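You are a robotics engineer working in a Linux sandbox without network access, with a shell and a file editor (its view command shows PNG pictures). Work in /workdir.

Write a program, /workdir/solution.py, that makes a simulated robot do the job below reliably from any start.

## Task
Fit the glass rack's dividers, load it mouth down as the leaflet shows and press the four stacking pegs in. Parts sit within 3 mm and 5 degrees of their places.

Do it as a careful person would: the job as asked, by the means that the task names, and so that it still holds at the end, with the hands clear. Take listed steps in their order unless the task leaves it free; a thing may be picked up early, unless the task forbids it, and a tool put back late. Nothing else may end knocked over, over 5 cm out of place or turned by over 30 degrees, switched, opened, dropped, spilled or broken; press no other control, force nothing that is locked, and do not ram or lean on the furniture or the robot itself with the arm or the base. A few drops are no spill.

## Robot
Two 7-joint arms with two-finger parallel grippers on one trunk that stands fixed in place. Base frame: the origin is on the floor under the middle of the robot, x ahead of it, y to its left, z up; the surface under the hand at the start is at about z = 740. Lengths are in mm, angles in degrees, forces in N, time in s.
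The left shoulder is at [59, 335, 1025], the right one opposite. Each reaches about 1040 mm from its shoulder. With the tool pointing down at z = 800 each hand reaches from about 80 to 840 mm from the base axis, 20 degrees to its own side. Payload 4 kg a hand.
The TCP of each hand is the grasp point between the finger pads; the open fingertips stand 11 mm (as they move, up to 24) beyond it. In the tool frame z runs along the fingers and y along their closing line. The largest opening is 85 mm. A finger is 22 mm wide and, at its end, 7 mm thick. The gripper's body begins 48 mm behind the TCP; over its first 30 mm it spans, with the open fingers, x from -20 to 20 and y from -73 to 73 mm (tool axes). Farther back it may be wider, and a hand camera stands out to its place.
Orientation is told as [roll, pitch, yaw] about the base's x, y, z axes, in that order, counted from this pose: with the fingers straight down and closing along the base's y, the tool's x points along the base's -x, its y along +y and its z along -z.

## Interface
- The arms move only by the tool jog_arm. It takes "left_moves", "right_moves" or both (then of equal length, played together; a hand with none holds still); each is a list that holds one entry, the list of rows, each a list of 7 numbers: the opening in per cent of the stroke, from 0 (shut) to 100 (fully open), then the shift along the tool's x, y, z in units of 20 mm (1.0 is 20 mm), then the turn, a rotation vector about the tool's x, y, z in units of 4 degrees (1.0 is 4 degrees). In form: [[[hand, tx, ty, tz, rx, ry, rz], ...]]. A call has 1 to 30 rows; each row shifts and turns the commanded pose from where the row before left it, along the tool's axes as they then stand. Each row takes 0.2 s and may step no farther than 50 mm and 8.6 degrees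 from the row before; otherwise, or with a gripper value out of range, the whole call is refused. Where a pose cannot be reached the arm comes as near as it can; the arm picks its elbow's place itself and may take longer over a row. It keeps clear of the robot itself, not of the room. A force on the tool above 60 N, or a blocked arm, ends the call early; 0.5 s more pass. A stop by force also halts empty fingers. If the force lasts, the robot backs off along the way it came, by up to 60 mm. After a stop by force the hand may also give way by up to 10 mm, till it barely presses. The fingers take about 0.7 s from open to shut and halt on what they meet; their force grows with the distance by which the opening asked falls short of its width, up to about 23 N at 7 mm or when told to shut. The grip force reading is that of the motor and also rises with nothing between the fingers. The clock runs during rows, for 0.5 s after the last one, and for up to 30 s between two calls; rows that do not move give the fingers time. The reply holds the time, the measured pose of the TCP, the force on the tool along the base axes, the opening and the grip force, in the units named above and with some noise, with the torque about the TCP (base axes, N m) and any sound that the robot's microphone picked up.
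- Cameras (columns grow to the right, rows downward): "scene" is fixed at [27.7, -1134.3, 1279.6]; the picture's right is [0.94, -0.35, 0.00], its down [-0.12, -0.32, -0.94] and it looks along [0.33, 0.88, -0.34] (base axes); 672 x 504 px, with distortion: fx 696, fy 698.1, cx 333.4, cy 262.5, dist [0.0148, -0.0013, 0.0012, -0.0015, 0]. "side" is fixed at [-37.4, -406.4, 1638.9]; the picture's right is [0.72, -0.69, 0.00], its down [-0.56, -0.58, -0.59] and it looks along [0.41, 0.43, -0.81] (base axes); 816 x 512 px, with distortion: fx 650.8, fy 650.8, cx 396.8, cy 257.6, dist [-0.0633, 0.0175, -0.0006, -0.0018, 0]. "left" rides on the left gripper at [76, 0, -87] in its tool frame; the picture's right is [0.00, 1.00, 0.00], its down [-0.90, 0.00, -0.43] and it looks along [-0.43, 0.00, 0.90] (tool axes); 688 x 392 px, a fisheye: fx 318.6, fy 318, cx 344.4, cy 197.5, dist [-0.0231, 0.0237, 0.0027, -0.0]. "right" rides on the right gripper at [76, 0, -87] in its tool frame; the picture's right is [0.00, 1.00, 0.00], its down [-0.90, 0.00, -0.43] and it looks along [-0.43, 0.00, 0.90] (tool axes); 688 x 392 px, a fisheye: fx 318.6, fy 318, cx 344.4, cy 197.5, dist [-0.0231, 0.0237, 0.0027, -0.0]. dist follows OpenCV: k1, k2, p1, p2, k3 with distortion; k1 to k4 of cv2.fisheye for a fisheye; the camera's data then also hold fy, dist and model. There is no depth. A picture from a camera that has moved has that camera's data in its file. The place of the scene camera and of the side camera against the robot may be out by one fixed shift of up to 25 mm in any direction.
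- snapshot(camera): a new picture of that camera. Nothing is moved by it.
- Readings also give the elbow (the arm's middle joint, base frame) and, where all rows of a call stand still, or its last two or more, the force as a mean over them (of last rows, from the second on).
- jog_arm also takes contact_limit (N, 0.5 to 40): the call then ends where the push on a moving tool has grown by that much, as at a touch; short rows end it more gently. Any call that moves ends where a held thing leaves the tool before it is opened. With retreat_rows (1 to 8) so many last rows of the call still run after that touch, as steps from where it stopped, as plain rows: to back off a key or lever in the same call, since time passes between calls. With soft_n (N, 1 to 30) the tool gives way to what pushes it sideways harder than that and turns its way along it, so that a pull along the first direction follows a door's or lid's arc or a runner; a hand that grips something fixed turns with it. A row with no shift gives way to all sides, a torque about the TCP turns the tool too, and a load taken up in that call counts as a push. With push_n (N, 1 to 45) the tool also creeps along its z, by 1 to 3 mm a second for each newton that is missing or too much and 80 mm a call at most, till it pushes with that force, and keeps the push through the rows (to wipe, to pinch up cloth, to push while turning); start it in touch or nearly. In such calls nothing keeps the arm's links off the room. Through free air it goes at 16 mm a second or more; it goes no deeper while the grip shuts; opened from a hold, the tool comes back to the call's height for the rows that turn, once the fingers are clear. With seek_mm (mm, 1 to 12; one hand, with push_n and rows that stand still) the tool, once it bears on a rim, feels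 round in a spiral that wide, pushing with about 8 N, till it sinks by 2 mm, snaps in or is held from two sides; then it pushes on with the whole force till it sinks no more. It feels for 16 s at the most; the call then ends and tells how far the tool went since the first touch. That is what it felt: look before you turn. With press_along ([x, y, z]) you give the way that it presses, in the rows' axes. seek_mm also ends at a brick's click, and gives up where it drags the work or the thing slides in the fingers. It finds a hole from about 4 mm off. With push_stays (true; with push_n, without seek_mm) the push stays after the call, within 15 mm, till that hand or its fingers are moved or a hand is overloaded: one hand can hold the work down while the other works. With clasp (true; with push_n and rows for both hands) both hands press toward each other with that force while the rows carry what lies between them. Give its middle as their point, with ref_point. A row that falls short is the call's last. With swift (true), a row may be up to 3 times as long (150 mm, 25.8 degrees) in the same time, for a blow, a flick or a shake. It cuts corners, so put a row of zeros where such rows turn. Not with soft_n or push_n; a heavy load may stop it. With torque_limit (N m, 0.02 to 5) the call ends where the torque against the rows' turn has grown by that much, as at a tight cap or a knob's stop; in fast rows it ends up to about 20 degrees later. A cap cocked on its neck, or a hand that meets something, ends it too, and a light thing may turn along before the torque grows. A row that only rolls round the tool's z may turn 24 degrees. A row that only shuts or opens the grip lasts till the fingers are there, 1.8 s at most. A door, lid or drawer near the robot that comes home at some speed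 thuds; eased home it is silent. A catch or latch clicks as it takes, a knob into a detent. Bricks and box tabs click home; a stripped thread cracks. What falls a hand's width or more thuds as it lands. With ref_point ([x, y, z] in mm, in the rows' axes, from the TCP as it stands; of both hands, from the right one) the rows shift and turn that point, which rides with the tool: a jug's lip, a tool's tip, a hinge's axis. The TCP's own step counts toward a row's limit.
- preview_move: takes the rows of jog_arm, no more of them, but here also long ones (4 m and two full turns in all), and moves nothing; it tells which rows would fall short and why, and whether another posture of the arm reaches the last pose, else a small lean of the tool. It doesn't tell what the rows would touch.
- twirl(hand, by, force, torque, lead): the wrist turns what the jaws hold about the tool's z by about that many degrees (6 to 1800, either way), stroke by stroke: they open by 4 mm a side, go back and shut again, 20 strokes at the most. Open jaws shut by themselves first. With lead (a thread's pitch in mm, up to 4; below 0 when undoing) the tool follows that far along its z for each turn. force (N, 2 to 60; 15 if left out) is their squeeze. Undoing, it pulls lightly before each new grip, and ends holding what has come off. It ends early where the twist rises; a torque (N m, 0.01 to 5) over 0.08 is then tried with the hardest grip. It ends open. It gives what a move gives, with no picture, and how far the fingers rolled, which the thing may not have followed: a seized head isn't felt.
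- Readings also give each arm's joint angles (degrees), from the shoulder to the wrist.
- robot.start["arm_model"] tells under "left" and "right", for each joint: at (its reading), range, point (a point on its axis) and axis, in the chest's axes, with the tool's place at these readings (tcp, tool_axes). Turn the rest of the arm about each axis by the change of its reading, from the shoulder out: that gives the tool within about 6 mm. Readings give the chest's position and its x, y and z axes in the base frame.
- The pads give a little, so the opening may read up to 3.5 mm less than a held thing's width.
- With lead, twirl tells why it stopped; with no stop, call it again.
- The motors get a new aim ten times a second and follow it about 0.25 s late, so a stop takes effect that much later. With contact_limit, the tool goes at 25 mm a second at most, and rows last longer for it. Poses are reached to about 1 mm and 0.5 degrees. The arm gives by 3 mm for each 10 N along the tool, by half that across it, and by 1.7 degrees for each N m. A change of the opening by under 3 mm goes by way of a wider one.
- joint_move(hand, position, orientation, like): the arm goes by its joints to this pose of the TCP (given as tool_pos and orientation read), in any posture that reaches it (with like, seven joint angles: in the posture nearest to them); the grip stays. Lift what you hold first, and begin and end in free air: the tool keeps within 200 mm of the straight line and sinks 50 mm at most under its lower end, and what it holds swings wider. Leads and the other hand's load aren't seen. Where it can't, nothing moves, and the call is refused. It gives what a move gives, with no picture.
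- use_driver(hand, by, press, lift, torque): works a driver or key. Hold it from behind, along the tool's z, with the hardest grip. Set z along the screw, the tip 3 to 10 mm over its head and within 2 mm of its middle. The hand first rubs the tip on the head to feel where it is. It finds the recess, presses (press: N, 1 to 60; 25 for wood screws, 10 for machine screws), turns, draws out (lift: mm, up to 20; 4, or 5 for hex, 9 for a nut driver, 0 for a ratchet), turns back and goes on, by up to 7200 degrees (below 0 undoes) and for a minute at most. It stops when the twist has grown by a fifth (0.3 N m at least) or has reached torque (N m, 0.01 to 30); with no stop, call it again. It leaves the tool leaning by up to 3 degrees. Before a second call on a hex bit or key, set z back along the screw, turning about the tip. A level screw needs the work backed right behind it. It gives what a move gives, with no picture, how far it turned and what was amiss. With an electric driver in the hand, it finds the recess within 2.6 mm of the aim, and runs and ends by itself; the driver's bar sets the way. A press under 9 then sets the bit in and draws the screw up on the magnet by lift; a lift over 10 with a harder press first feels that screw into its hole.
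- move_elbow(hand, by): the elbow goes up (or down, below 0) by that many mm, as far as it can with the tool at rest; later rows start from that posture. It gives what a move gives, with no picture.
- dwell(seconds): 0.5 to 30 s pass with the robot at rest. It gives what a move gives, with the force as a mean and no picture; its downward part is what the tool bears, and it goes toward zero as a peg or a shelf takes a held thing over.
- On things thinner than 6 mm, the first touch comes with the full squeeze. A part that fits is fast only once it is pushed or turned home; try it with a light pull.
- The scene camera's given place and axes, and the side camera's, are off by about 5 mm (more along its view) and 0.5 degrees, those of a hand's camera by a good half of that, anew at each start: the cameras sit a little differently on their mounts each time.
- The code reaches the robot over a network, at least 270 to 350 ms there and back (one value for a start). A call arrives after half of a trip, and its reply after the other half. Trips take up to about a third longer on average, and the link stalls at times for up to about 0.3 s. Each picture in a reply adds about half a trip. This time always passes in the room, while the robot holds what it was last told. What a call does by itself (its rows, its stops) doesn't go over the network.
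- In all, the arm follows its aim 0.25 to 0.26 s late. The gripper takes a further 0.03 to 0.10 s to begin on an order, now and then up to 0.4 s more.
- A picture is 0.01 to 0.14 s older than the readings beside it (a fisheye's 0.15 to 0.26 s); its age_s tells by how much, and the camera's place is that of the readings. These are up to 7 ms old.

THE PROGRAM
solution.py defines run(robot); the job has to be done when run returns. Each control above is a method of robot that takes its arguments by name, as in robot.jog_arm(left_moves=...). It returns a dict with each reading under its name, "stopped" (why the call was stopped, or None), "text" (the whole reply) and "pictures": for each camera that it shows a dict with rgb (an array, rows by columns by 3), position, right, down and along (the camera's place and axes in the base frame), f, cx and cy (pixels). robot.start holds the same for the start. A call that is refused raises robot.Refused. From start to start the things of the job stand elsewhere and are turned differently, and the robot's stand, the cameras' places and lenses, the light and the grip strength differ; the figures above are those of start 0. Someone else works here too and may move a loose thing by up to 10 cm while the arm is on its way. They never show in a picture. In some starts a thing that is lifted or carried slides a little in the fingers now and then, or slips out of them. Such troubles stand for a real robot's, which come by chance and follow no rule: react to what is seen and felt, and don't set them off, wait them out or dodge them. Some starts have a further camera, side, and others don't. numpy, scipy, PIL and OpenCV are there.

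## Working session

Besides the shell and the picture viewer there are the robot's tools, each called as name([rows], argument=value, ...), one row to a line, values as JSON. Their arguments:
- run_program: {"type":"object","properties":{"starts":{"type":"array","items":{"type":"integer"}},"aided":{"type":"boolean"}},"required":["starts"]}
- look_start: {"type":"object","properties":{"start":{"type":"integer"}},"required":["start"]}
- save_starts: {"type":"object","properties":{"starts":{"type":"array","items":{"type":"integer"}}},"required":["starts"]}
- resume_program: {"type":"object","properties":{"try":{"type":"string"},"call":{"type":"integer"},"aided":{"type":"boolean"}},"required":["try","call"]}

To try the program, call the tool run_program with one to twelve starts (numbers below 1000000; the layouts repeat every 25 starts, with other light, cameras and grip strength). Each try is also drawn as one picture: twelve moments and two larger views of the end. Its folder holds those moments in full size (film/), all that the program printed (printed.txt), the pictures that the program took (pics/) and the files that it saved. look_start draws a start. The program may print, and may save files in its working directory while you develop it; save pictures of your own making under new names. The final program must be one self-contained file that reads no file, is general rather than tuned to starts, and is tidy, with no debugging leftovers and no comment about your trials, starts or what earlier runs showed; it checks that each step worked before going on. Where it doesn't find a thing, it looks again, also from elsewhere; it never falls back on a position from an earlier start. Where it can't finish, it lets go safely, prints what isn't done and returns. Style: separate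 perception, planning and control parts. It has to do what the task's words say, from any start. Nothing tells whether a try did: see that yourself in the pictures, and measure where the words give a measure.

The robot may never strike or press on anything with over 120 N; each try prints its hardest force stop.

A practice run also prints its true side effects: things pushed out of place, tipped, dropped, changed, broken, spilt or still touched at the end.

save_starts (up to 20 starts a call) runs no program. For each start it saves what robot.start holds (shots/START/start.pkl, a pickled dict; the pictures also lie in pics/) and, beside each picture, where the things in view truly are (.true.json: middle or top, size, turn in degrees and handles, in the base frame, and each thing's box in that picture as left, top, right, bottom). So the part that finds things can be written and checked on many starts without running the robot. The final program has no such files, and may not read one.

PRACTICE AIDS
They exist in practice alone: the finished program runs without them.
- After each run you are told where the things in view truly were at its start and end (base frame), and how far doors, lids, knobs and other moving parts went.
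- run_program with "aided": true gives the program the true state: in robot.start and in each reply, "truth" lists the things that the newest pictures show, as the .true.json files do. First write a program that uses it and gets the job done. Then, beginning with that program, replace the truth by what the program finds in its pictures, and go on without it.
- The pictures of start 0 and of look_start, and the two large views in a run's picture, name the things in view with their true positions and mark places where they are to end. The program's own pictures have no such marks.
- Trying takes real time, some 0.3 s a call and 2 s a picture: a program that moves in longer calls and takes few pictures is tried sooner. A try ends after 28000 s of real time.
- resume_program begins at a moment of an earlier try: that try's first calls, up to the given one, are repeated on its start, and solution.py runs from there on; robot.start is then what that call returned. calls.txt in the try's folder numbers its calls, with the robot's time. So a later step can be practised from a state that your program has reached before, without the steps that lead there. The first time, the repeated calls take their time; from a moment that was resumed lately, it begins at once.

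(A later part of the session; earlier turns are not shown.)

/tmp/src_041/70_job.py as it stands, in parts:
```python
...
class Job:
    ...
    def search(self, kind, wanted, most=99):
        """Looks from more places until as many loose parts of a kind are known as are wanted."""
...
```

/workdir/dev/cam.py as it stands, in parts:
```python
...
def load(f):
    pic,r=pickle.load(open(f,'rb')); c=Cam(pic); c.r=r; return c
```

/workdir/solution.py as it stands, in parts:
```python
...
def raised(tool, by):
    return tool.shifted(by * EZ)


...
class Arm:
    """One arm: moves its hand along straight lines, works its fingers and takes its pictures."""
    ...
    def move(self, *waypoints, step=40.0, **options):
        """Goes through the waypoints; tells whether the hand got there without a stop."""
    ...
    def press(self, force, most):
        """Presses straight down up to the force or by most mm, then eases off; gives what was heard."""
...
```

run_program(starts=[335,360,343,322,323,324,325,326,327,328,329,330])

```text
start 335: the program ran to its end; ended at 928 s after 549 calls; force stops 0; side effects: none; picture: runs/041_start335/film.png
truly, at the start (base frame, mm): 
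truly, at the end (base frame, mm): glass rack middle [505.0, -8.0, 770.0], turned -98.0 degrees; blue divider middle [472.0, -4.0, 773.0], turned -98.0 degrees; yellow divider middle [509.0, 24.0, 773.0], turned -8.0 degrees; blue divider middle [537.0, -13.0, 773.0], turned -98.0 degrees; yellow divider middle [500.0, -41.0, 773.0], turned -8.0 degrees; brass measure middle [449.0, 66.0, 784.0], turned 67.0 degrees; brass measure middle [430.0, -66.0, 784.0], turned 96.0 degrees; brass measure middle [439.0, 1.0, 784.0], turned 81.0 degrees; green beaker middle [505.0, -7.0, 787.0], turned 96.0 degrees; green beaker middle [514.0, 58.0, 787.0], turned 96.0 degrees; green beaker middle [496.0, -74.0, 787.0], turned 81.0 degrees; tasting glass middle [580.0, 47.0, 790.0], turned 81.0 degrees; tasting glass middle [570.0, -17.0, 790.0], turned 111.0 degrees; tasting glass middle [560.0, -83.0, 790.0], turned 81.0 degrees; stacking peg middle [596.0, -131.0, 814.0], turned -102.0 degrees; stacking peg middle [383.0, -100.0, 815.0], turned 161.0 degrees

start 360: the program ran to its end; ended at 999 s after 589 calls; force stops 0; side effects: none; picture: runs/041_start360/film.png
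truly, at the start (base frame, mm): 
truly, at the end (base frame, mm): glass rack middle [504.0, -3.0, 770.0], turned -99.0 degrees; blue divider middle [537.0, -8.0, 773.0], turned -99.0 degrees; yellow divider middle [510.0, 29.0, 773.0], turned -9.0 degrees; blue divider middle [472.0, 2.0, 773.0], turned -99.0 degrees; yellow divider middle [499.0, -35.0, 773.0], turned -9.0 degrees; brass measure middle [449.0, 72.0, 784.0], turned 66.0 degrees; brass measure middle [429.0, -59.0, 784.0], turned 110.0 degrees; brass measure middle [438.0, 7.0, 784.0], turned 96.0 degrees; green beaker middle [504.0, -4.0, 787.0], turned 96.0 degrees; green beaker middle [514.0, 62.0, 787.0], turned 113.0 degrees; green beaker middle [494.0, -69.0, 787.0], turned 95.0 degrees; tasting glass middle [580.0, 52.0, 790.0], turned 80.0 degrees; tasting glass middle [569.0, -13.0, 790.0], turned 81.0 degrees; tasting glass middle [560.0, -79.0, 790.0], turned 81.0 degrees; stacking peg middle [628.0, 87.0, 815.0], turned -162.0 degrees; stacking peg middle [382.0, -93.0, 815.0], turned 160.0 degrees

start 343: the program ran to its end; ended at 936 s after 555 calls; force stops 0; side effects: none; picture: runs/041_start343/film.png
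truly, at the start (base frame, mm): 
truly, at the end (base frame, mm): glass rack middle [614.0, -6.0, 770.0], turned -177.0 degrees; blue divider middle [612.0, 27.0, 773.0], turned -177.0 degrees; yellow divider middle [647.0, -5.0, 773.0], turned -87.0 degrees; blue divider middle [616.0, -39.0, 773.0], turned -177.0 degrees; yellow divider middle [581.0, -9.0, 773.0], turned -87.0 degrees; brass measure middle [545.0, 56.0, 784.0], turned 76.0 degrees; brass measure middle [676.0, 65.0, 784.0], turned 32.0 degrees; brass measure middle [611.0, 60.0, 784.0], turned 27.0 degrees; green beaker middle [681.0, -2.0, 787.0], turned 91.0 degrees; green beaker middle [614.0, -6.0, 787.0], turned 76.0 degrees; green beaker middle [548.0, -9.0, 787.0], turned 76.0 degrees; tasting glass middle [619.0, -72.0, 790.0], turned 61.0 degrees; tasting glass middle [684.0, -68.0, 790.0], turned 91.0 degrees; tasting glass middle [552.0, -75.0, 790.0], turned 62.0 degrees; stacking peg middle [729.0, -108.0, 815.0], turned -110.0 degrees; stacking peg middle [500.0, 96.0, 815.0], turned 126.0 degrees

start 322: the program ran to its end; ended at 883 s after 534 calls; force stops 0; side effects: none; picture: runs/041_start322/film.png
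truly, at the start (base frame, mm): glass rack middle [419.0, -2.0, 770.0], turned 82.0 degrees; blue divider middle [578.0, 298.0, 771.0], turned -90.0 degrees; yellow divider middle [523.0, 297.0, 771.0], turned -90.0 degrees; blue divider middle [468.0, 297.0, 771.0], turned -90.0 degrees; yellow divider middle [413.0, 296.0, 771.0], turned -90.0 degrees; brass measure middle [557.0, -209.0, 782.0], turned 90.0 degrees; brass measure middle [458.0, -376.0, 782.0], turned 90.0 degrees; brass measure middle [357.0, -294.0, 782.0], turned 90.0 degrees; green beaker middle [558.0, -292.0, 785.0], turned 90.0 degrees; green beaker middle [457.0, -210.0, 785.0], turned 90.0 degrees; green beaker middle [358.0, -377.0, 785.0], turned 90.0 degrees; tasting glass middle [357.0, -211.0, 788.0], turned 90.0 degrees; tasting glass middle [457.0, -293.0, 788.0], turned 90.0 degrees; tasting glass middle [558.0, -375.0, 788.0], turned 90.0 degrees; stacking peg middle [297.0, 225.0, 771.0], turned -39.0 degrees; stacking peg middle [651.0, 254.0, 767.0], turned -14.0 degrees
truly, at the end (base frame, mm): glass rack middle [418.0, -2.0, 770.0], turned 83.0 degrees; blue divider middle [386.0, 2.0, 773.0], turned -97.0 degrees; yellow divider middle [422.0, 31.0, 773.0], turned -7.0 degrees; blue divider middle [451.0, -6.0, 773.0], turned -97.0 degrees; yellow divider middle [414.0, -35.0, 773.0], turned -7.0 degrees; brass measure middle [493.0, 55.0, 784.0], turned 69.0 degrees; brass measure middle [475.0, -76.0, 784.0], turned 83.0 degrees; brass measure middle [484.0, -10.0, 784.0], turned 114.0 degrees; green beaker middle [418.0, -2.0, 787.0], turned 98.0 degrees; green beaker middle [425.0, 63.0, 787.0], turned 69.0 degrees; green beaker middle [411.0, -68.0, 787.0],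 turned 84.0 degrees; tasting glass middle [361.0, 72.0, 790.0], turned 98.0 degrees; tasting glass middle [352.0, 5.0, 790.0], turned 23.0 degrees; tasting glass middle [344.0, -59.0, 790.0], turned 41.0 degrees; stacking peg middle [512.0, -122.0, 815.0], turned -46.0 degrees; stacking peg middle [298.0, -96.0, 815.0], turned -20.0 degrees

start 323: the program ran to its end; ended at 939 s after 572 calls; force stops 0; side effects: none; picture: runs/041_start323/film.png
truly, at the start (base frame, mm): 
truly, at the end (base frame, mm): glass rack middle [579.0, -116.0, 770.0], turned -89.0 degrees; blue divider middle [613.0, -115.0, 773.0], turned -89.0 degrees; yellow divider middle [579.0, -83.0, 773.0], turned -179.0 degrees; blue divider middle [547.0, -117.0, 773.0], turned -89.0 degrees; yellow divider middle [581.0, -149.0, 773.0], turned -179.0 degrees; brass measure middle [512.0, -53.0, 784.0], turned 61.0 degrees; brass measure middle [515.0, -185.0, 784.0], turned 92.0 degrees; brass measure middle [513.0, -119.0, 784.0], turned 92.0 degrees; green beaker middle [581.0, -182.0, 787.0], turned 91.0 degrees; green beaker middle [578.0, -51.0, 787.0], turned 92.0 degrees; green beaker middle [580.0, -117.0, 787.0], turned 92.0 degrees; tasting glass middle [643.0, -49.0, 790.0], turned 76.0 degrees; tasting glass middle [645.0, -114.0, 790.0], turned 91.0 degrees; tasting glass middle [647.0, -181.0, 790.0], turned 91.0 degrees; stacking peg middle [685.0, -6.0, 815.0], turned 30.0 degrees; stacking peg middle [474.0, -227.0, 814.0], turned 158.0 degrees

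start 324: the program ran to its end; ended at 874 s after 545 calls; force stops 0; side effects: none; picture: runs/041_start324/film.png
truly, at the start (base frame, mm): glass rack middle [539.0, -109.0, 770.0], turned 90.0 degrees; blue divider middle [689.0, 202.0, 771.0], turned -91.0 degrees; yellow divider middle [634.0, 203.0, 771.0], turned -91.0 degrees; blue divider middle [579.0, 204.0, 771.0], turned -91.0 degrees; yellow divider middle [524.0, 204.0, 771.0], turned -91.0 degrees; brass measure middle [658.0, -304.0, 782.0], turned 89.0 degrees; brass measure middle [556.0, -469.0, 782.0], turned 89.0 degrees; brass measure middle [457.0, -385.0, 782.0], turned 89.0 degrees; green beaker middle [657.0, -387.0, 785.0], turned 89.0 degrees; green beaker middle [558.0, -303.0, 785.0], turned 89.0 degrees; green beaker middle [456.0, -468.0, 785.0], turned 89.0 degrees; tasting glass middle [458.0, -302.0, 788.0], turned 89.0 degrees; tasting glass middle [557.0, -386.0, 788.0], turned 89.0 degrees; tasting glass middle [656.0, -470.0, 788.0], turned 89.0 degrees; stacking peg middle [406.0, 80.0, 771.0], turned -96.0 degrees; stacking peg middle [391.0, -79.0, 767.0], turned 113.0 degrees
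truly, at the end (base frame, mm): glass rack middle [539.0, -112.0, 770.0], turned 90.0 degrees; blue divider middle [571.0, -112.0, 773.0], turned -90.0 degrees; yellow divider middle [538.0, -79.0, 773.0], turned 0.0 degrees; blue divider middle [505.0, -112.0, 773.0], turned -90.0 degrees; yellow divider middle [539.0, -145.0, 773.0], turned -180.0 degrees; brass measure middle [604.0, -45.0, 784.0], turned 90.0 degrees; brass measure middle [606.0, -177.0, 784.0], turned 93.0 degrees; brass measure middle [605.0, -110.0, 784.0], turned 90.0 degrees; green beaker middle [538.0, -112.0, 787.0], turned 90.0 degrees; green beaker middle [539.0, -46.0, 787.0], turned 97.0 degrees; green beaker middle [539.0, -178.0, 787.0], turned 90.0 degrees; tasting glass middle [473.0, -46.0, 790.0], turned 29.0 degrees; tasting glass middle [472.0, -112.0, 790.0], turned 89.0 degrees; tasting glass middle [473.0, -178.0, 790.0], turned 89.0 degrees; stacking peg middle [646.0, -3.0, 815.0], turned -96.0 degrees; stacking peg middle [431.0, -221.0, 815.0], turned 113.0 degrees

start 325: the program ran to its end; ended at 1518 s after 859 calls; force stops 2, the hardest at 80 N; side effects: crate peg1 on the floor; crate frame is still touched; crate peg3 is still touched; picture: runs/041_start325/film.png
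truly, at the start (base frame, mm): 
truly, at the end (base frame, mm): glass rack middle [285.0, 167.0, 770.0], turned 23.0 degrees; blue divider middle [271.0, 197.0, 773.0], turned 23.0 degrees; yellow divider middle [254.0, 154.0, 773.0], turned -67.0 degrees; blue divider middle [297.0, 136.0, 773.0], turned 23.0 degrees; yellow divider middle [315.0, 180.0, 773.0], turned -67.0 degrees; brass measure middle [377.0, 133.0, 784.0], turned 94.0 degrees; brass measure middle [246.0, 74.0, 784.0], turned 103.0 degrees; brass measure middle [317.0, 105.0, 784.0], turned 96.0 degrees; green beaker middle [289.0, 168.0, 787.0], turned 108.0 degrees; green beaker middle [350.0, 189.0, 787.0], turned 150.0 degrees; green beaker middle [225.0, 140.0, 787.0], turned 111.0 degrees; tasting glass middle [258.0, 222.0, 790.0], turned 167.0 degrees; tasting glass middle [322.0, 259.0, 790.0], turned 150.0 degrees; tasting glass middle [202.0, 203.0, 790.0], turned 96.0 degrees; stacking peg middle [456.0, 326.0, 750.0], turned 2.0 degrees; stacking peg middle [-59.0, 663.0, 10.0], turned -177.0 degrees
Stopped: the fingers met something on their way to the stacking peg.
Not done: 4 of 4 of the kind 'stacking peg' not seen in place.

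start 326: the program ran to its end; ended at 853 s after 510 calls; force stops 0; side effects: none; picture: runs/041_start326/film.png
truly, at the start (base frame, mm): glass rack middle [560.0, 0.0, 770.0], turned -90.0 degrees; blue divider middle [681.0, 310.0, 771.0], turned -91.0 degrees; yellow divider middle [626.0, 311.0, 771.0], turned -91.0 degrees; blue divider middle [571.0, 312.0, 771.0], turned -91.0 degrees; yellow divider middle [516.0, 313.0, 771.0], turned -91.0 degrees; brass measure middle [647.0, -197.0, 782.0], turned 89.0 degrees; brass measure middle [545.0, -361.0, 782.0], turned 89.0 degrees; brass measure middle [446.0, -276.0, 782.0], turned 89.0 degrees; green beaker middle [646.0, -280.0, 785.0], turned 89.0 degrees; green beaker middle [547.0, -195.0, 785.0], turned 89.0 degrees; green beaker middle [445.0, -359.0, 785.0], turned 89.0 degrees; tasting glass middle [447.0, -193.0, 788.0], turned 89.0 degrees; tasting glass middle [546.0, -278.0, 788.0], turned 89.0 degrees; tasting glass middle [645.0, -363.0, 788.0], turned 89.0 degrees; stacking peg middle [796.0, 342.0, 767.0], turned 168.0 degrees; stacking peg middle [510.0, 476.0, 767.0], turned -174.0 degrees
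truly, at the end (base frame, mm): glass rack middle [559.0, 1.0, 770.0], turned -90.0 degrees; blue divider middle [527.0, 1.0, 773.0], turned -90.0 degrees; yellow divider middle [560.0, 34.0, 773.0], turned -180.0 degrees; blue divider middle [593.0, 1.0, 773.0], turned -90.0 degrees; yellow divider middle [560.0, -32.0, 773.0], turned 0.0 degrees; brass measure middle [493.0, 66.0, 784.0], turned 110.0 degrees; brass measure middle [494.0, -65.0, 784.0], turned 89.0 degrees; brass measure middle [493.0, 0.0, 784.0], turned 89.0 degrees; green beaker middle [559.0, 66.0, 787.0], turned 89.0 degrees; green beaker middle [560.0, -65.0, 787.0], turned 104.0 degrees; green beaker middle [560.0, 0.0, 787.0], turned 74.0 degrees; tasting glass middle [626.0, 1.0, 790.0], turned 45.0 degrees; tasting glass middle [625.0, -65.0, 790.0], turned 89.0 degrees; tasting glass middle [626.0, 67.0, 790.0], turned 89.0 degrees; stacking peg middle [667.0, -108.0, 815.0], turned 138.0 degrees; stacking peg middle [668.0, 108.0, 815.0], turned -173.0 degrees

start 327: the program ran to its end; ended at 937 s after 543 calls; force stops 0; side effects: none; picture: runs/041_start327/film.png
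truly, at the start (base frame, mm): 
truly, at the end (base frame, mm): glass rack middle [515.0, 21.0, 770.0], turned -89.0 degrees; blue divider middle [482.0, 21.0, 773.0], turned -89.0 degrees; yellow divider middle [515.0, 54.0, 773.0], turned -179.0 degrees; blue divider middle [548.0, 21.0, 773.0], turned -89.0 degrees; yellow divider middle [516.0, -11.0, 773.0], turned -179.0 degrees; brass measure middle [449.0, 86.0, 784.0], turned 15.0 degrees; brass measure middle [450.0, -46.0, 784.0], turned 90.0 degrees; brass measure middle [449.0, 20.0, 784.0], turned 90.0 degrees; green beaker middle [515.0, 22.0, 787.0], turned 90.0 degrees; green beaker middle [515.0, 88.0, 787.0], turned 90.0 degrees; green beaker middle [516.0, -45.0, 787.0], turned 90.0 degrees; tasting glass middle [581.0, 22.0, 790.0], turned 90.0 degrees; tasting glass middle [582.0, -43.0, 790.0], turned 90.0 degrees; tasting glass middle [580.0, 88.0, 790.0], turned 104.0 degrees; stacking peg middle [622.0, 130.0, 815.0], turned -153.0 degrees; stacking peg middle [408.0, -88.0, 815.0], turned -33.0 degrees

start 328: the program ran to its end; ended at 903 s after 533 calls; force stops 0; side effects: none; picture: runs/041_start328/film.png
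truly, at the start (base frame, mm): 
truly, at the end (base frame, mm): glass rack middle [460.0, 55.0, 770.0], turned -91.0 degrees; blue divider middle [427.0, 55.0, 773.0], turned -91.0 degrees; yellow divider middle [461.0, 88.0, 773.0], turned -1.0 degrees; blue divider middle [493.0, 55.0, 773.0], turned -91.0 degrees; yellow divider middle [460.0, 22.0, 773.0], turned 180.0 degrees; brass measure middle [395.0, 121.0, 784.0], turned 27.0 degrees; brass measure middle [394.0, -11.0, 784.0], turned 117.0 degrees; brass measure middle [394.0, 56.0, 784.0], turned 87.0 degrees; green beaker middle [461.0, 55.0, 787.0], turned 87.0 degrees; green beaker middle [461.0, 121.0, 787.0], turned 87.0 degrees; green beaker middle [458.0, -11.0, 787.0], turned 87.0 degrees; tasting glass middle [527.0, 121.0, 790.0], turned 87.0 degrees; tasting glass middle [525.0, -12.0, 790.0], turned 87.0 degrees; tasting glass middle [526.0, 53.0, 790.0], turned 87.0 degrees; stacking peg middle [569.0, 162.0, 815.0], turned 5.0 degrees; stacking peg middle [350.0, -52.0, 815.0], turned 176.0 degrees

start 329: the program ran to its end; ended at 992 s after 608 calls; force stops 0; side effects: none; picture: runs/041_start329/film.png
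truly, at the start (base frame, mm): glass rack middle [567.0, -98.0, 770.0], turned -80.0 degrees; blue divider middle [680.0, 195.0, 771.0], turned -90.0 degrees; yellow divider middle [625.0, 195.0, 771.0], turned -90.0 degrees; blue divider middle [570.0, 195.0, 771.0], turned -90.0 degrees; yellow divider middle [515.0, 195.0, 771.0], turned -90.0 degrees; brass measure middle [655.0, -312.0, 782.0], turned 90.0 degrees; brass measure middle [555.0, -478.0, 782.0], turned 90.0 degrees; brass measure middle [455.0, -395.0, 782.0], turned 90.0 degrees; green beaker middle [655.0, -395.0, 785.0], turned 90.0 degrees; green beaker middle [555.0, -312.0, 785.0], turned 90.0 degrees; green beaker middle [455.0, -478.0, 785.0], turned 90.0 degrees; tasting glass middle [455.0, -312.0, 788.0], turned 90.0 degrees; tasting glass middle [555.0, -395.0, 788.0], turned 90.0 degrees; tasting glass middle [655.0, -478.0, 788.0], turned 90.0 degrees; stacking peg middle [762.0, 201.0, 749.0], turned 83.0 degrees; stacking peg middle [388.0, 18.0, 767.0], turned 75.0 degrees
truly, at the end (base frame, mm): glass rack middle [566.0, -101.0, 770.0], turned -80.0 degrees; blue divider middle [599.0, -95.0, 773.0], turned -80.0 degrees; yellow divider middle [562.0, -68.0, 773.0], turned -170.0 degrees; blue divider middle [534.0, -106.0, 773.0], turned -80.0 degrees; yellow divider middle [573.0, -134.0, 773.0], turned -170.0 degrees; brass measure middle [490.0, -46.0, 784.0], turned 91.0 degrees; brass measure middle [502.0, -113.0, 784.0], turned 54.0 degrees; brass measure middle [513.0, -177.0, 784.0], turned 83.0 degrees; green beaker middle [578.0, -166.0, 787.0], turned 114.0 degrees; green beaker middle [556.0, -36.0, 787.0], turned 55.0 degrees; green beaker middle [566.0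, -101.0, 787.0], turned 85.0 degrees; tasting glass middle [620.0, -24.0, 790.0], turned 55.0 degrees; tasting glass middle [632.0, -89.0, 790.0], turned 114.0 degrees; tasting glass middle [643.0, -154.0, 790.0], turned 84.0 degrees; stacking peg middle [479.0, -225.0, 815.0], turned 89.0 degrees; stacking peg middle [655.0, 24.0, 815.0], turned 69.0 degrees

start 330: the program ran to its end; ended at 926 s after 562 calls; force stops 0; side effects: none; picture: runs/041_start330/film.png
truly, at the start (base frame, mm): 
truly, at the end (base frame, mm): glass rack middle [573.0, -58.0, 770.0], turned -90.0 degrees; blue divider middle [541.0, -58.0, 773.0], turned -90.0 degrees; yellow divider middle [574.0, -25.0, 773.0], turned 0.0 degrees; blue divider middle [607.0, -58.0, 773.0], turned -90.0 degrees; yellow divider middle [574.0, -92.0, 773.0], turned 180.0 degrees; brass measure middle [507.0, 9.0, 784.0], turned 89.0 degrees; brass measure middle [508.0, -125.0, 784.0], turned 89.0 degrees; brass measure middle [508.0, -58.0, 784.0], turned 89.0 degrees; green beaker middle [573.0, -58.0, 787.0], turned 90.0 degrees; green beaker middle [574.0, 8.0, 787.0], turned 59.0 degrees; green beaker middle [573.0, -124.0, 787.0], turned 90.0 degrees; tasting glass middle [640.0, -58.0, 790.0], turned 44.0 degrees; tasting glass middle [640.0, 8.0, 790.0], turned 103.0 degrees; tasting glass middle [639.0, -124.0, 790.0], turned 119.0 degrees; stacking peg middle [681.0, 50.0, 815.0], turned 83.0 degrees; stacking peg middle [681.0, -167.0, 815.0], turned 118.0 degrees
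```

View /workdir/runs/041_start325/film.png

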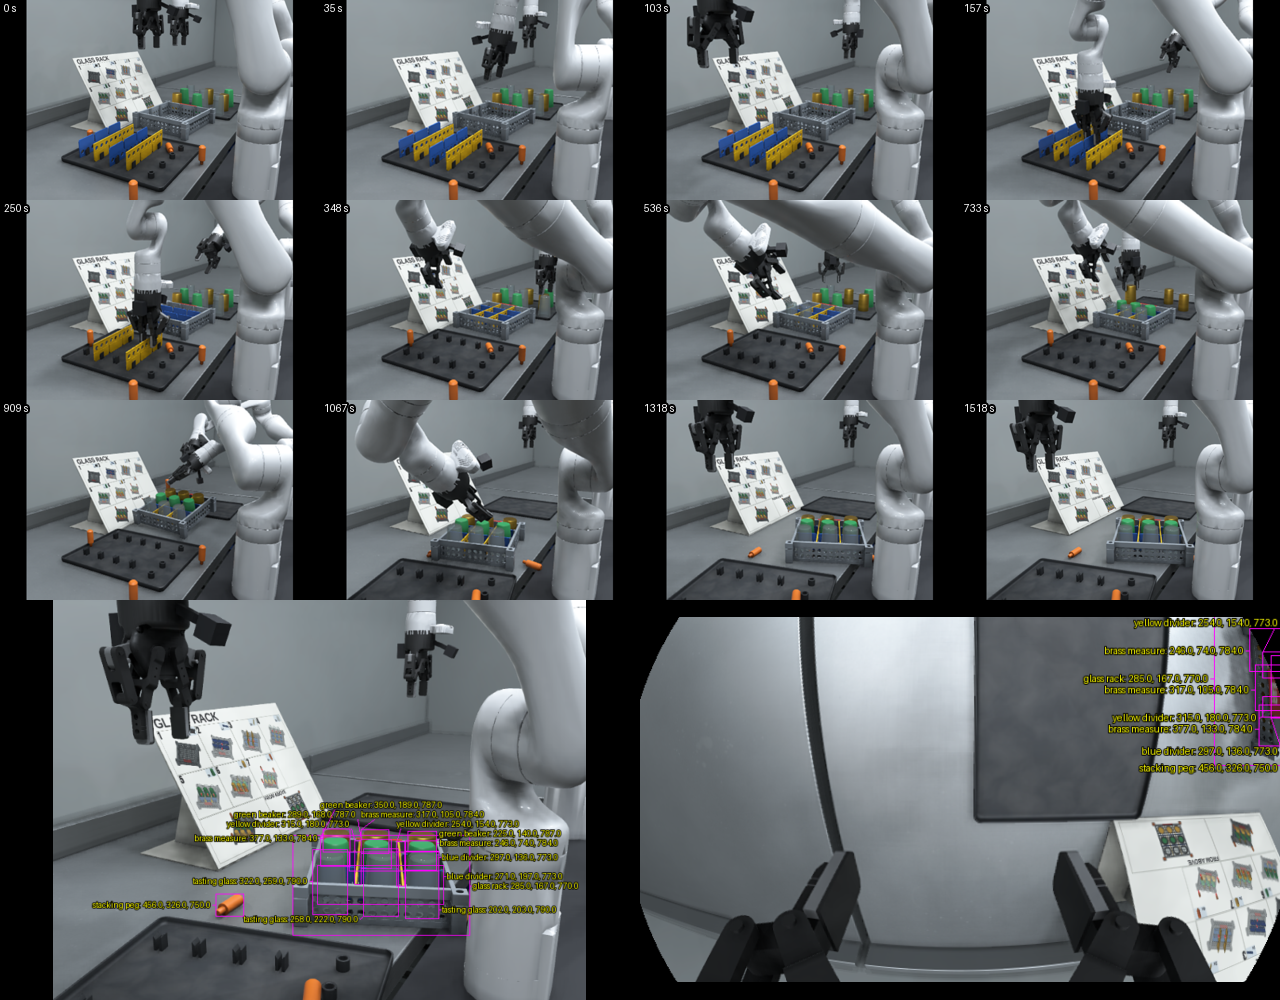

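```bash
cd /workdir/runs/041_start325; ls pics | wc -l; ls pics | tail -3; ls film; head -5 calls.txt; sed -n 400,470p calls.txt | cut -c1-200
```

```text
328
908_left.png
910_left.json
910_left.png
00_0s.png
01_35s.png
02_103s.png
03_157s.png
04_250s.png
05_348s.png
06_536s.png
07_733s.png
08_909s.png
09_1067s.png
10_1318s.png
11_1518s.png
1 0.3 s preview_move
2 3.3 s jog_arm
3 3.7 s snapshot
4 5.5 s jog_arm
5 5.9 s snapshot
400 676.2 s jog_arm
401 677.5 s jog_arm
402 679.1 s jog_arm
403 679.9 s preview_move
404 680.6 s preview_move
405 686.3 s jog_arm
406 686.6 s snapshot
407 687.2 s snapshot
408 688.7 s jog_arm
409 692.0 s jog_arm
410 693.2 s jog_arm
411 694.5 s jog_arm
412 695.8 s jog_arm
413 697.4 s jog_arm
414 698.8 s jog_arm
415 701.5 s jog_arm
416 701.9 s snapshot
417 702.4 s snapshot
418 705.6 s preview_move
419 707.7 s jog_arm
420 708.3 s preview_move
421 708.7 s preview_move
422 711.7 s jog_arm
423 712.1 s snapshot
424 713.9 s jog_arm
425 714.2 s snapshot
426 715.7 s jog_arm
427 717.0 s jog_arm
428 718.2 s jog_arm
429 721.1 s jog_arm
430 722.4 s jog_arm
431 724.0 s jog_arm
432 724.8 s preview_move
433 725.4 s preview_move
434 729.2 s jog_arm
435 729.6 s snapshot
436 730.1 s snapshot
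437 731.7 s jog_arm
438 733.0 s jog_arm
439 736.2 s jog_arm
440 737.5 s jog_arm
441 738.9 s jog_arm
442 740.1 s jog_arm
443 741.4 s jog_arm
444 742.7 s jog_arm
445 744.2 s jog_arm
446 745.6 s jog_arm
447 748.3 s jog_arm
448 748.7 s snapshot
449 749.2 s snapshot
450 752.7 s preview_move
451 753.1 s preview_move
452 756.3 s jog_arm
453 756.7 s snapshot
454 758.5 s jog_arm
455 758.8 s snapshot
456 760.4 s jog_arm
457 761.6 s jog_arm
458 762.9 s jog_arm
459 765.7 s jog_arm
460 767.0 s jog_arm
461 768.6 s jog_arm
462 769.3 s preview_move
463 769.8 s preview_move
464 774.1 s jog_arm
465 774.4 s snapshot
466 775.0 s snapshot
467 776.6 s jog_arm
468 777.8 s jog_arm
469 779.1 s jog_arm
470 780.3 s jog_arm
```

```bash
cd /workdir/runs/041_start325; cat pics/910_left.json | head -c 600; echo; python3 - <<'E'
import json,glob,numpy as np
calls=[l.split() for l in open('calls.txt')]
snaps=[(int(c[0]),float(c[1])) for c in calls if c[-1]=='snapshot']
fs=sorted(glob.glob('pics/*.json'),key=lambda f:int(f.split('/')[1].split('_')[0]))
print(len(fs),len(snaps),fs[:6])
for f,s in zip(fs[-len(snaps):],snaps):
    if 790<s[1]<1250:
        d=json.load(open(f)); print(f,s,np.round(d['position']),np.round(d['along'],2))
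E
sed -n 480,620p calls.txt | awk '{printf "%s:%s:%s  ", $1,$2,substr($4,1,4)}'
```

```text
{"position": [325.5, 366.4, 843.9], "right": [-0.7509, -0.6604, -0.0011], "down": [-0.3747, 0.4246, 0.8242], "along": [-0.5439, 0.6193, -0.5663], "f": 318.6, "cx": 344.4, "cy": 197.5, "fy": 318.0, "dist": [-0.0231, 0.0237, 0.0027, -0.0], "model": "fisheye", "age_s": 0.237}
164 160 ['pics/000_left.json', 'pics/000_scene.json', 'pics/000_side.json', 'pics/000_right.json', 'pics/003_right.json', 'pics/006_left.json']
pics/531_right.json (482, 798.8) [ 473. -122.  998.] [-0.34  0.25 -0.9 ]
pics/532_left.json (483, 799.4) [ 409.  185. 1039.] [ 0.43 -0.6  -0.67]
pics/538_right.json (489, 807.7) [ 474. -418.  997.] [-0.38  0.21 -0.9 ]
pics/540_right.json (491, 809.9) [ 471. -417.  949.] [-0.38  0.21 -0.9 ]
pics/550_right.json (500, 825.3) [ 408. -114.  981.] [-0.35  0.25 -0.9 ]
pics/551_left.json (501, 825.8) [ 324.  208. 1038.] [ 0.32 -0.67 -0.67]
pics/559_right.json (509, 839.1) [ 407. -117.  997.] [-0.35  0.25 -0.9 ]
pics/560_left.json (510, 839.6) [ 324.  208. 1039.] [ 0.32 -0.67 -0.67]
pics/568_left.json (517, 861.0) [357. 212. 966.] [-0.07  0.03 -1.  ]
pics/570_left.json (519, 863.2) [336. 219. 925.] [-0.07  0.03 -1.  ]
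pics/580_left.json (529, 882.7) [ 408. -214.  841.] [ 0.78  0.62 -0.08]
pics/581_right.json (530, 883.2) [ 446. -399. 1023.] [ 0.32  0.58 -0.75]
pics/585_left.json (534, 887.2) [ 406. -213.  861.] [ 0.77  0.6  -0.2 ]
pics/586_right.json (535, 887.7) [ 446. -399. 1023.] [ 0.32  0.58 -0.75]
pics/593_left.json (542, 905.1) [ 414. -210.  832.] [ 0.77  0.61 -0.19]
pics/594_right.json (543, 905.6) [ 446. -399. 1023.] [ 0.32  0.58 -0.75]
pics/597_left.json (545, 908.9) [ 409. -211.  884.] [ 0.78  0.6  -0.19]
pics/598_right.json (546, 909.5) [ 446. -399. 1023.] [ 0.32  0.58 -0.75]
pics/604_left.json (552, 920.3) [ 382.  329. 1050.] [ 0.37  0.22 -0.9 ]
pics/607_left.json (555, 924.2) [ 243.  464. 1022.] [ 0.16  0.09 -0.98]
pics/610_left.json (558, 930.6) [392. 375. 951.] [-0.71  0.41 -0.57]
pics/613_left.json (561, 935.7) [389. 547. 949.] [-0.71 -0.41 -0.57]
pics/616_left.json (564, 941.1) [530. 382. 972.] [-0.71 -0.41 -0.57]
pics/619_left.json (567, 944.8) [ 518.  356. 1012.] [-0.38 -0.22 -0.9 ]
pics/622_left.json (570, 952.5) [362. 264. 988.] [ 0.56  0.32 -0.76]
pics/626_left.json (573, 958.3) [552. 176. 950.] [-0.41  0.71 -0.57]
pics/629_left.json (576, 964.1) [ 600.  202. 1051.] [-0.22  0.37 -0.9 ]
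pics/632_left.json (579, 968.7) [ 336.  475. 1060.] [-0.09  0.15 -0.98]
pics/635_left.json (582, 974.6) [ 242.  305. 1009.] [-0.06 -0.04 -1.  ]
pics/638_left.json (585, 980.6) [269. 119. 948.] [-0.41  0.71 -0.57]
pics/641_left.json (588, 985.6) [ 94. 121. 950.] [ 0.41  0.71 -0.57]
pics/672_left.json (618, 1038.4) [200. 251. 960.] [-0.08  0.02 -1.  ]
pics/674_left.json (620, 1040.5) [177. 258. 919.] [-0.08  0.02 -1.  ]
pics/711_left.json (656, 1106.5) [254. 241. 945.] [-0.32  0.08 -0.94]
pics/759_left.json (702, 1192.9) [253. 239. 948.] [-0.33  0.07 -0.94]
pics/773_left.json (716, 1224.7) [368. 334. 847.] [-0.66  0.67 -0.33]
pics/775_left.json (718, 1227.0) [344. 354. 813.] [-0.67  0.67 -0.32]
480:795.8:jog_  481:798.5:jog_  482:798.8:snap  483:799.4:snap  484:801.0:prev  485:803.1:jog_  486:803.7:prev  487:804.1:prev  488:807.4:jog_  489:807.7:snap  490:809.5:jog_  491:809.9:snap  492:811.4:jog_  493:812.6:jog_  494:815.5:jog_  495:816.8:jog_  496:818.9:jog_  497:819.6:prev  498:820.1:prev  499:824.9:jog_  500:825.3:snap  501:825.8:snap  502:827.4:jog_  503:830.7:jog_  504:831.9:jog_  505:833.2:jog_  506:834.6:jog_  507:836.1:jog_  508:838.7:jog_  509:839.1:snap  510:839.6:snap  511:847.2:prev  512:854.1:jog_  513:855.9:jog_  514:856.5:prev  515:857.0:prev  516:860.6:jog_  517:861.0:snap  518:862.9:jog_  519:863.2:snap  520:864.7:jog_  521:867.6:jog_  522:868.9:jog_  523:870.5:jog_  524:870.9:prev  525:871.4:prev  526:874.4:jog_  527:875.7:prev  528:882.3:jog_  529:882.7:snap  530:883.2:snap  531:884.3:prev  532:884.8:prev  533:886.8:jog_  534:887.2:snap  535:887.7:snap  536:889.3:jog_  537:890.9:jog_  538:892.8:jog_  539:901.7:jog_  540:903.5:jog_  541:904.7:jog_  542:905.1:snap  543:905.6:snap  544:908.6:jog_  545:908.9:snap  546:909.5:snap  547:910.8:prev  548:915.6:jog_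  549:916.1:prev  550:918.7:jog_  551:920.0:jog_  552:920.3:snap  553:921.0:prev  554:923.8:jog_  555:924.2:snap  556:924.8:prev  557:930.3:jog_  558:930.6:snap  559:931.3:prev  560:935.3:jog_  561:935.7:snap  562:937.9:prev  563:940.8:jog_  564:941.1:snap  565:941.8:prev  566:944.5:jog_  567:944.8:snap  568:945.5:prev  569:952.1:jog_  570:952.5:snap  571:953.1:prev  572:958.0:jog_  573:958.3:snap  574:961.1:prev  575:963.8:jog_  576:964.1:snap  577:964.9:prev  578:968.4:jog_  579:968.7:snap  580:969.4:prev  581:974.2:jog_  582:974.6:snap  583:975.2:prev  584:980.2:jog_  585:980.6:snap  586:981.2:prev  587:985.3:jog_  588:985.6:snap  589:991.4:prev  590:997.7:jog_  591:998.2:prev  592:998.7:prev  593:1001.8:jog_  594:1002.4:prev  595:1002.9:prev  596:1005.9:jog_  597:1006.5:prev  598:1007.0:prev  599:1010.1:jog_  600:1010.7:prev  601:1011.2:prev  602:1014.2:jog_  603:1014.8:prev  604:1015.4:prev  605:1016.0:prev  606:1016.6:prev  607:1017.1:prev  608:1020.3:jog_  609:1022.0:prev  610:1022.5:prev  611:1025.6:jog_  612:1026.1:prev  613:1029.8:prev  614:1033.7:jog_  615:1034.2:prev  616:1034.6:prev  617:1038.0:jog_  618:1038.4:snap  619:1040.2:jog_  620:1040.5:snap  
```

```bash
cd /workdir/runs/041_start325; python3 - <<'E'
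import cv2,numpy as np
names=['568_left','570_left','580_left','581_right','585_left','586_right','593_left','594_right','597_left','598_right','604_left','607_left']
ims=[]
for n in names:
    im=cv2.imread(f'pics/{n}.png'); cv2.putText(im,n,(10,25),0,0.8,(0,0,255),2); ims.append(im)
cv2.imwrite('/tmp/m.png',np.vstack([np.hstack(ims[i:i+3]) for i in range(0,12,3)]))
E
```

```text
(no output)
```

View /tmp/m.png

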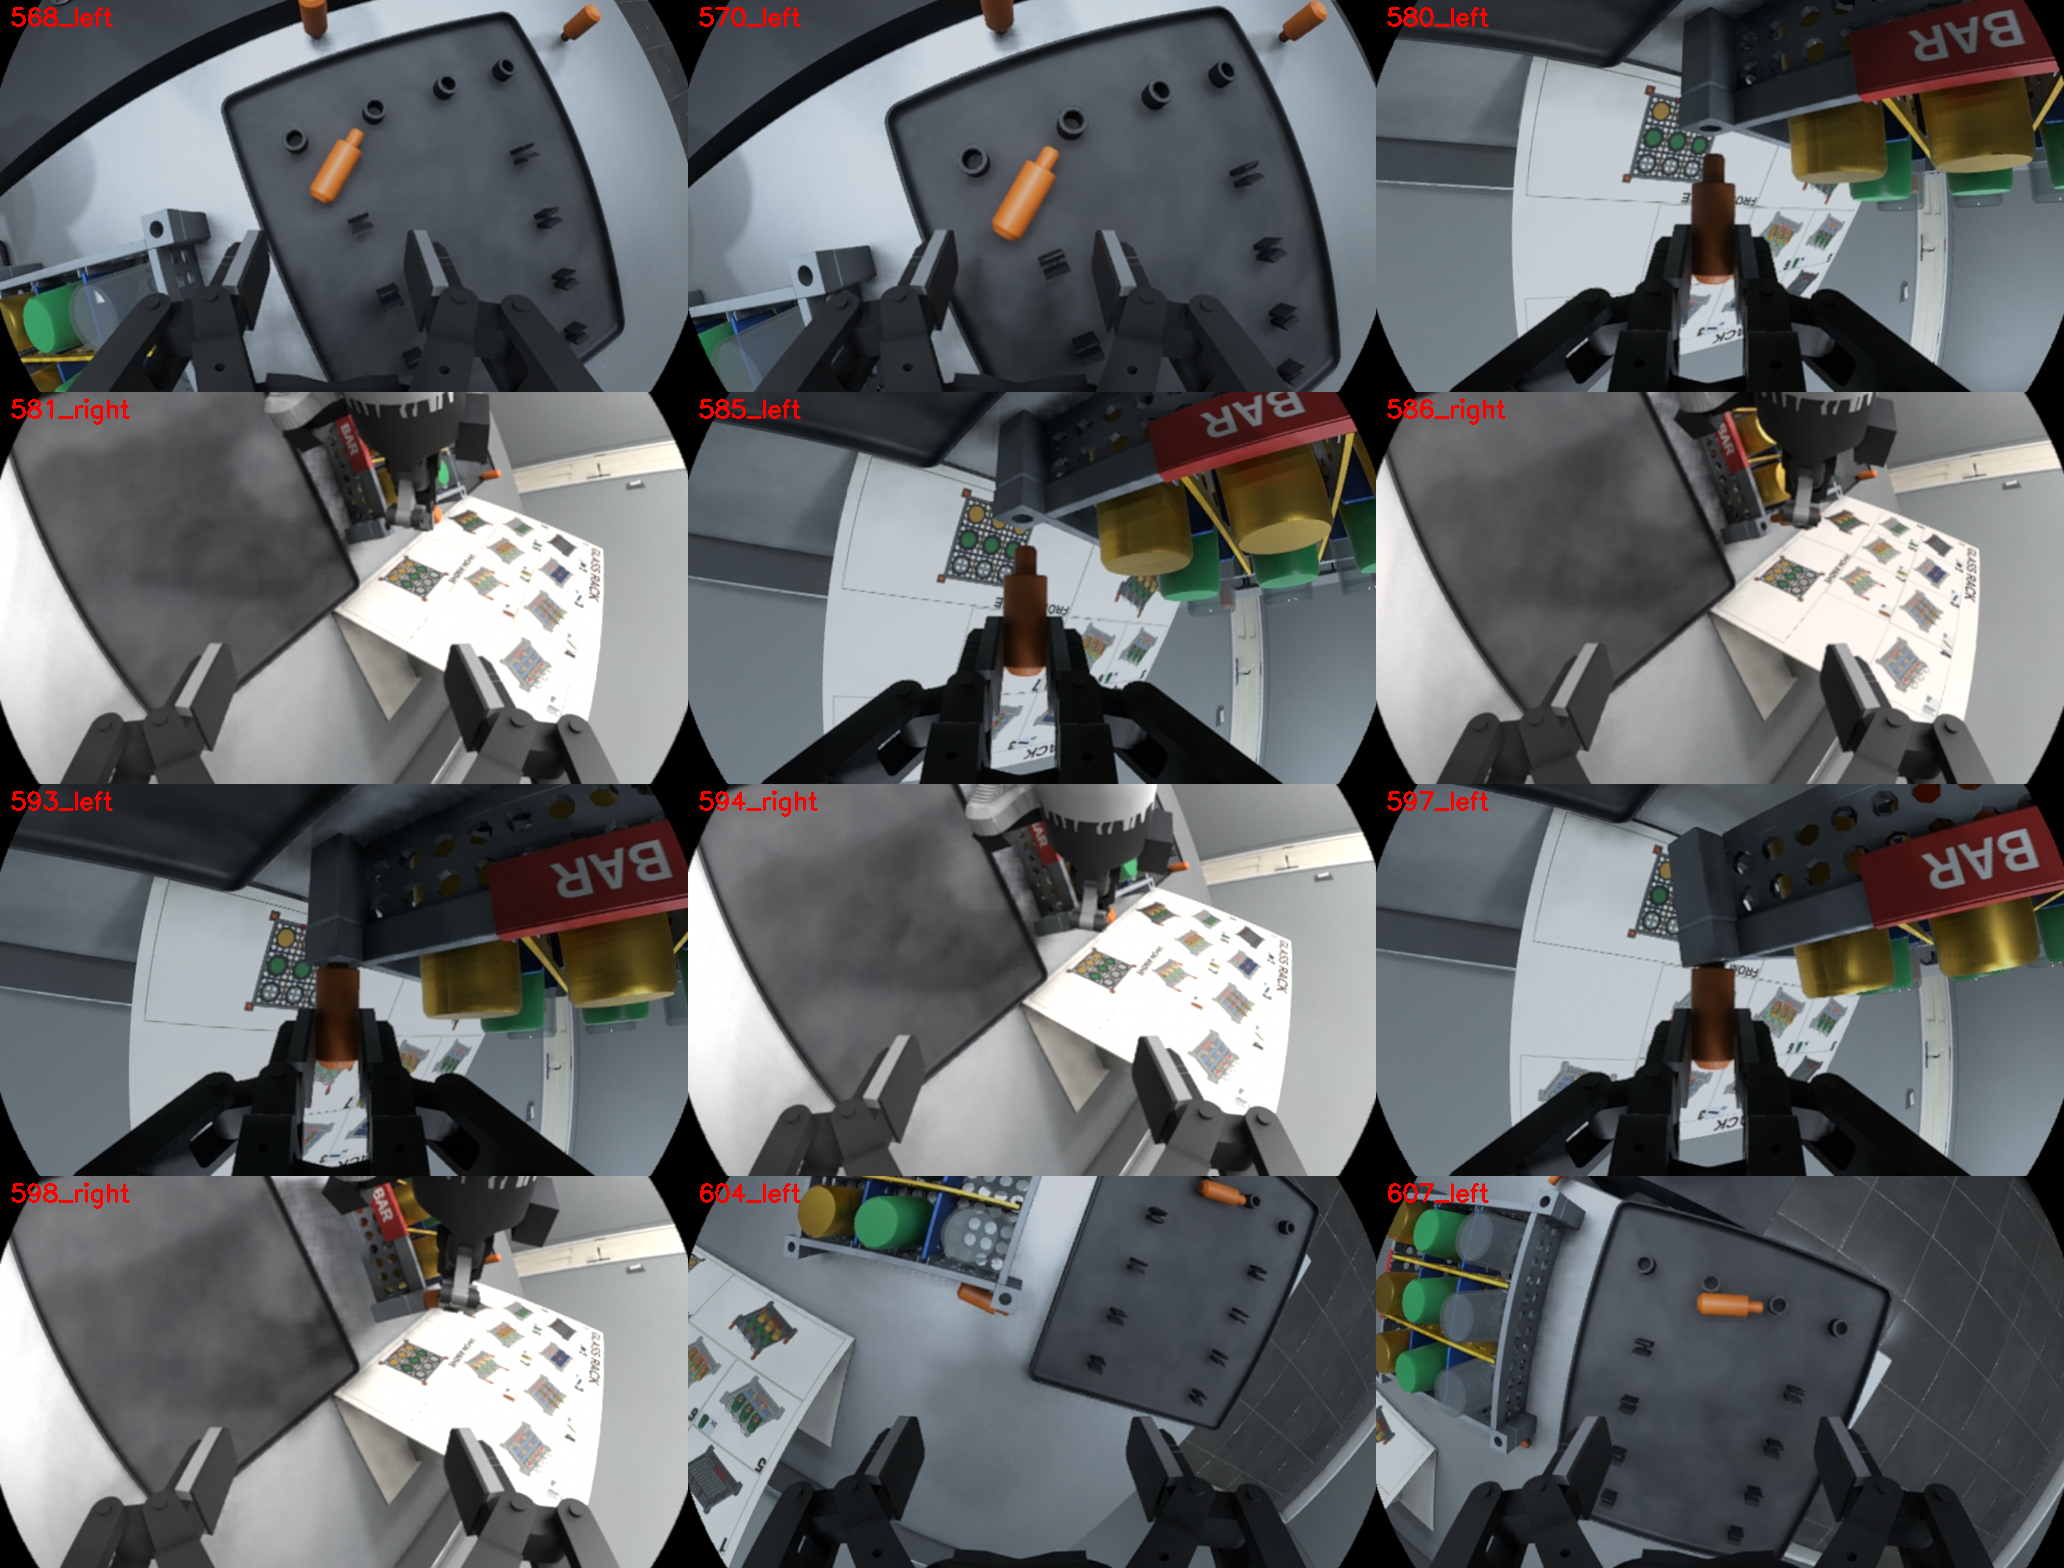

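```bash
cd /workdir; cp solution.py /tmp/clean_041.py; cat > /tmp/t1.py <<'E'

def run(robot):
    def show(tag,r): print(tag, ' | '.join(l for l in r['text'].split('\n') if not l.startswith(('right','chest')) and 'joint' not in l and 'elbow' not in l)[:900])
    show('start',robot.start)
    readings=dict(robot.start); L,R=Arm(robot,'left',readings),Arm(robot,'right',readings); L.other,R.other=R,L; L.asked=0
    j=Arm._jog
    def j2(s,p,**o): j(s,p,**o); show(str({k:v for k,v in o.items() if k!='press_along'}),s.readings)
    Arm._jog=j2
    print('press',L.press(20,8))
    for k in range(4): L.move(raised(L.aim,2))
    L.move(raised(L.aim,-8))
E
cat src/*.py /tmp/t1.py > solution.py
```

```text
(no output)
```

resume_program(try="041_start325", call=539)

```text
start 325: the program ran to its end; ended at 910 s after 6 calls; force stops 0; side effects: crate peg0 is still touched; picture: runs/042_start325/film.png
truly, at the start (base frame, mm): 
truly, at the end (base frame, mm): glass rack middle [421.0, -12.0, 771.0], turned -6.0 degrees; blue divider middle [424.0, 21.0, 773.0], turned -6.0 degrees; yellow divider middle [388.0, -7.0, 773.0], turned -96.0 degrees; blue divider middle [417.0, -44.0, 773.0], turned -6.0 degrees; yellow divider middle [453.0, -15.0, 773.0], turned -96.0 degrees; brass measure middle [479.0, -85.0, 784.0], turned 84.0 degrees; brass measure middle [347.0, -70.0, 784.0], turned 84.0 degrees; brass measure middle [414.0, -77.0, 784.0], turned 83.0 degrees; green beaker middle [421.0, -12.0, 787.0], turned 87.0 degrees; green beaker middle [486.0, -18.0, 787.0], turned 116.0 degrees; green beaker middle [356.0, -5.0, 787.0], turned 84.0 degrees; tasting glass middle [428.0, 53.0, 790.0], turned 77.0 degrees; tasting glass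 middle [494.0, 48.0, 790.0], turned 131.0 degrees; tasting glass middle [362.0, 62.0, 790.0], turned 84.0 degrees; stacking peg middle [518.0, -129.0, 818.0], turned -129.0 degrees; stacking peg middle [275.0, 491.0, 767.0], turned -70.0 degrees
start time: 901.7 | left_tool_pos: [503.8, -139.3, 844.3] | left_orientation: [-1.5, -53.5, 39.3] | left_ft_force: [0.7, 0.1, 1.2] | left_mean force: [-0.36, 0.37, 7.27] | left_wrist_torque: [0.06, -0.1, 0.0] | left_grip_width: 18.8 | left_finger_force: 35.3 | the left tool went since the first touch: [4.1, 3.0, -7.1] | stopped in row 3 (left hand): it sank and bears again, or is held from two sides; the commanded pose is now the measured one
{'contact_limit': 18.8} time: 903.5 | left_tool_pos: [503.2, -139.8, 841.2] | left_orientation: [-1.5, -53.7, 39.6] | left_ft_force: [-0.4, -0.6, -2.5] | left_wrist_torque: [0.07, -0.08, 0.0] | left_grip_width: 18.8 | left_finger_force: 35.7 | stopped in row 5 (left hand): the force on the tool changed by as much as was asked; the commanded pose now lies on the row's line, as far along as the tool got
press 
{} time: 904.7 | left_tool_pos: [504.1, -139.4, 842.0] | left_orientation: [-0.9, -53.2, 39.2] | left_ft_force: [-0.6, 1.7, -6.1] | left_wrist_torque: [0.07, 0.01, 0.02] | left_grip_width: 18.8 | left_finger_force: 35.5
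{} time: 906.0 | left_tool_pos: [504.5, -140.0, 845.6] | left_orientation: [-1.3, -53.3, 39.4] | left_ft_force: [0.5, 0.1, -6.4] | left_wrist_torque: [0.02, -0.05, 0.03] | left_grip_width: 18.8 | left_finger_force: 36.0
{} time: 907.2 | left_tool_pos: [504.7, -139.8, 847.4] | left_orientation: [-1.2, -53.2, 39.4] | left_ft_force: [-1.3, 1.2, -5.8] | left_wrist_torque: [-0.04, -0.03, 0.02] | left_grip_width: 18.8 | left_finger_force: 36.0
{} time: 908.5 | left_tool_pos: [504.3, -139.6, 849.7] | left_orientation: [-1.3, -53.2, 39.4] | left_ft_force: [-0.8, 0.7, -6.4] | left_wrist_torque: [-0.03, -0.04, -0.02] | left_grip_width: 18.8 | left_finger_force: 35.9
{} time: 909.8 | left_tool_pos: [504.7, -139.5, 841.9] | left_orientation: [-1.7, -53.2, 39.6] | left_ft_force: [1.4, -2.7, -4.5] | left_wrist_torque: [-0.02, -0.09, -0.06] | left_grip_width: 18.8 | left_finger_force: 35.6
```

```bash
cd /workdir; python3 - <<'E'
import re,glob,numpy as np,collections
F=collections.defaultdict(list)
for f in glob.glob('runs/039_*/log.txt'):
    held=None
    for l in open(f):
        if m:=re.match(r'HELD (\w+) w ([\d.]+)',l): held=(m[1],float(m[2]))
        elif l.startswith('MEASURE') or 'SETBACK' in l: held=None
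        elif held and (m:=re.search(r'F \[(.*?)\] w ([\d.]+)(.*)',l)) and abs(float(m[2])-held[1])<1 and 'contact' not in m[3] and 'push' not in m[3]:
            F[held[0]].append(float(m[1].split()[2]))
for k,v in F.items(): print(k,len(v),np.percentile(v,[0,1,50,99]).round(1))
E
grep -n "snap" runs/039_*/log.txt | wc -l; grep -c "push_n" runs/03[3-9]_*/log.txt | grep -v ":0"
```

```text
blue 74 [-1.7 -1.5 -0.3  1.7]
yellow 82 [-1.5 -1.3 -0.2  2.8]
clear 150 [-2.  -1.9 -1.   0.2]
green 130 [-1.7 -1.5 -0.3  0.9]
brass 132 [-1.8 -1.8 -0.8  0.3]
peg 173 [-4.9 -2.1 -0.1  1.1]
47
runs/033_start118/log.txt:1
runs/033_start143/log.txt:2
runs/033_start68/log.txt:2
runs/033_start72/log.txt:1
runs/033_start73/log.txt:1
runs/033_start93/log.txt:1
runs/035_start193/log.txt:2
runs/035_start218/log.txt:1
runs/035_start43/log.txt:1
runs/035_start94/log.txt:1
runs/036_start168/log.txt:2
runs/036_start300/log.txt:1
runs/036_start302/log.txt:3
runs/037_start168/log.txt:1
runs/039_start313/log.txt:1
runs/039_start318/log.txt:1
runs/039_start319/log.txt:1
```

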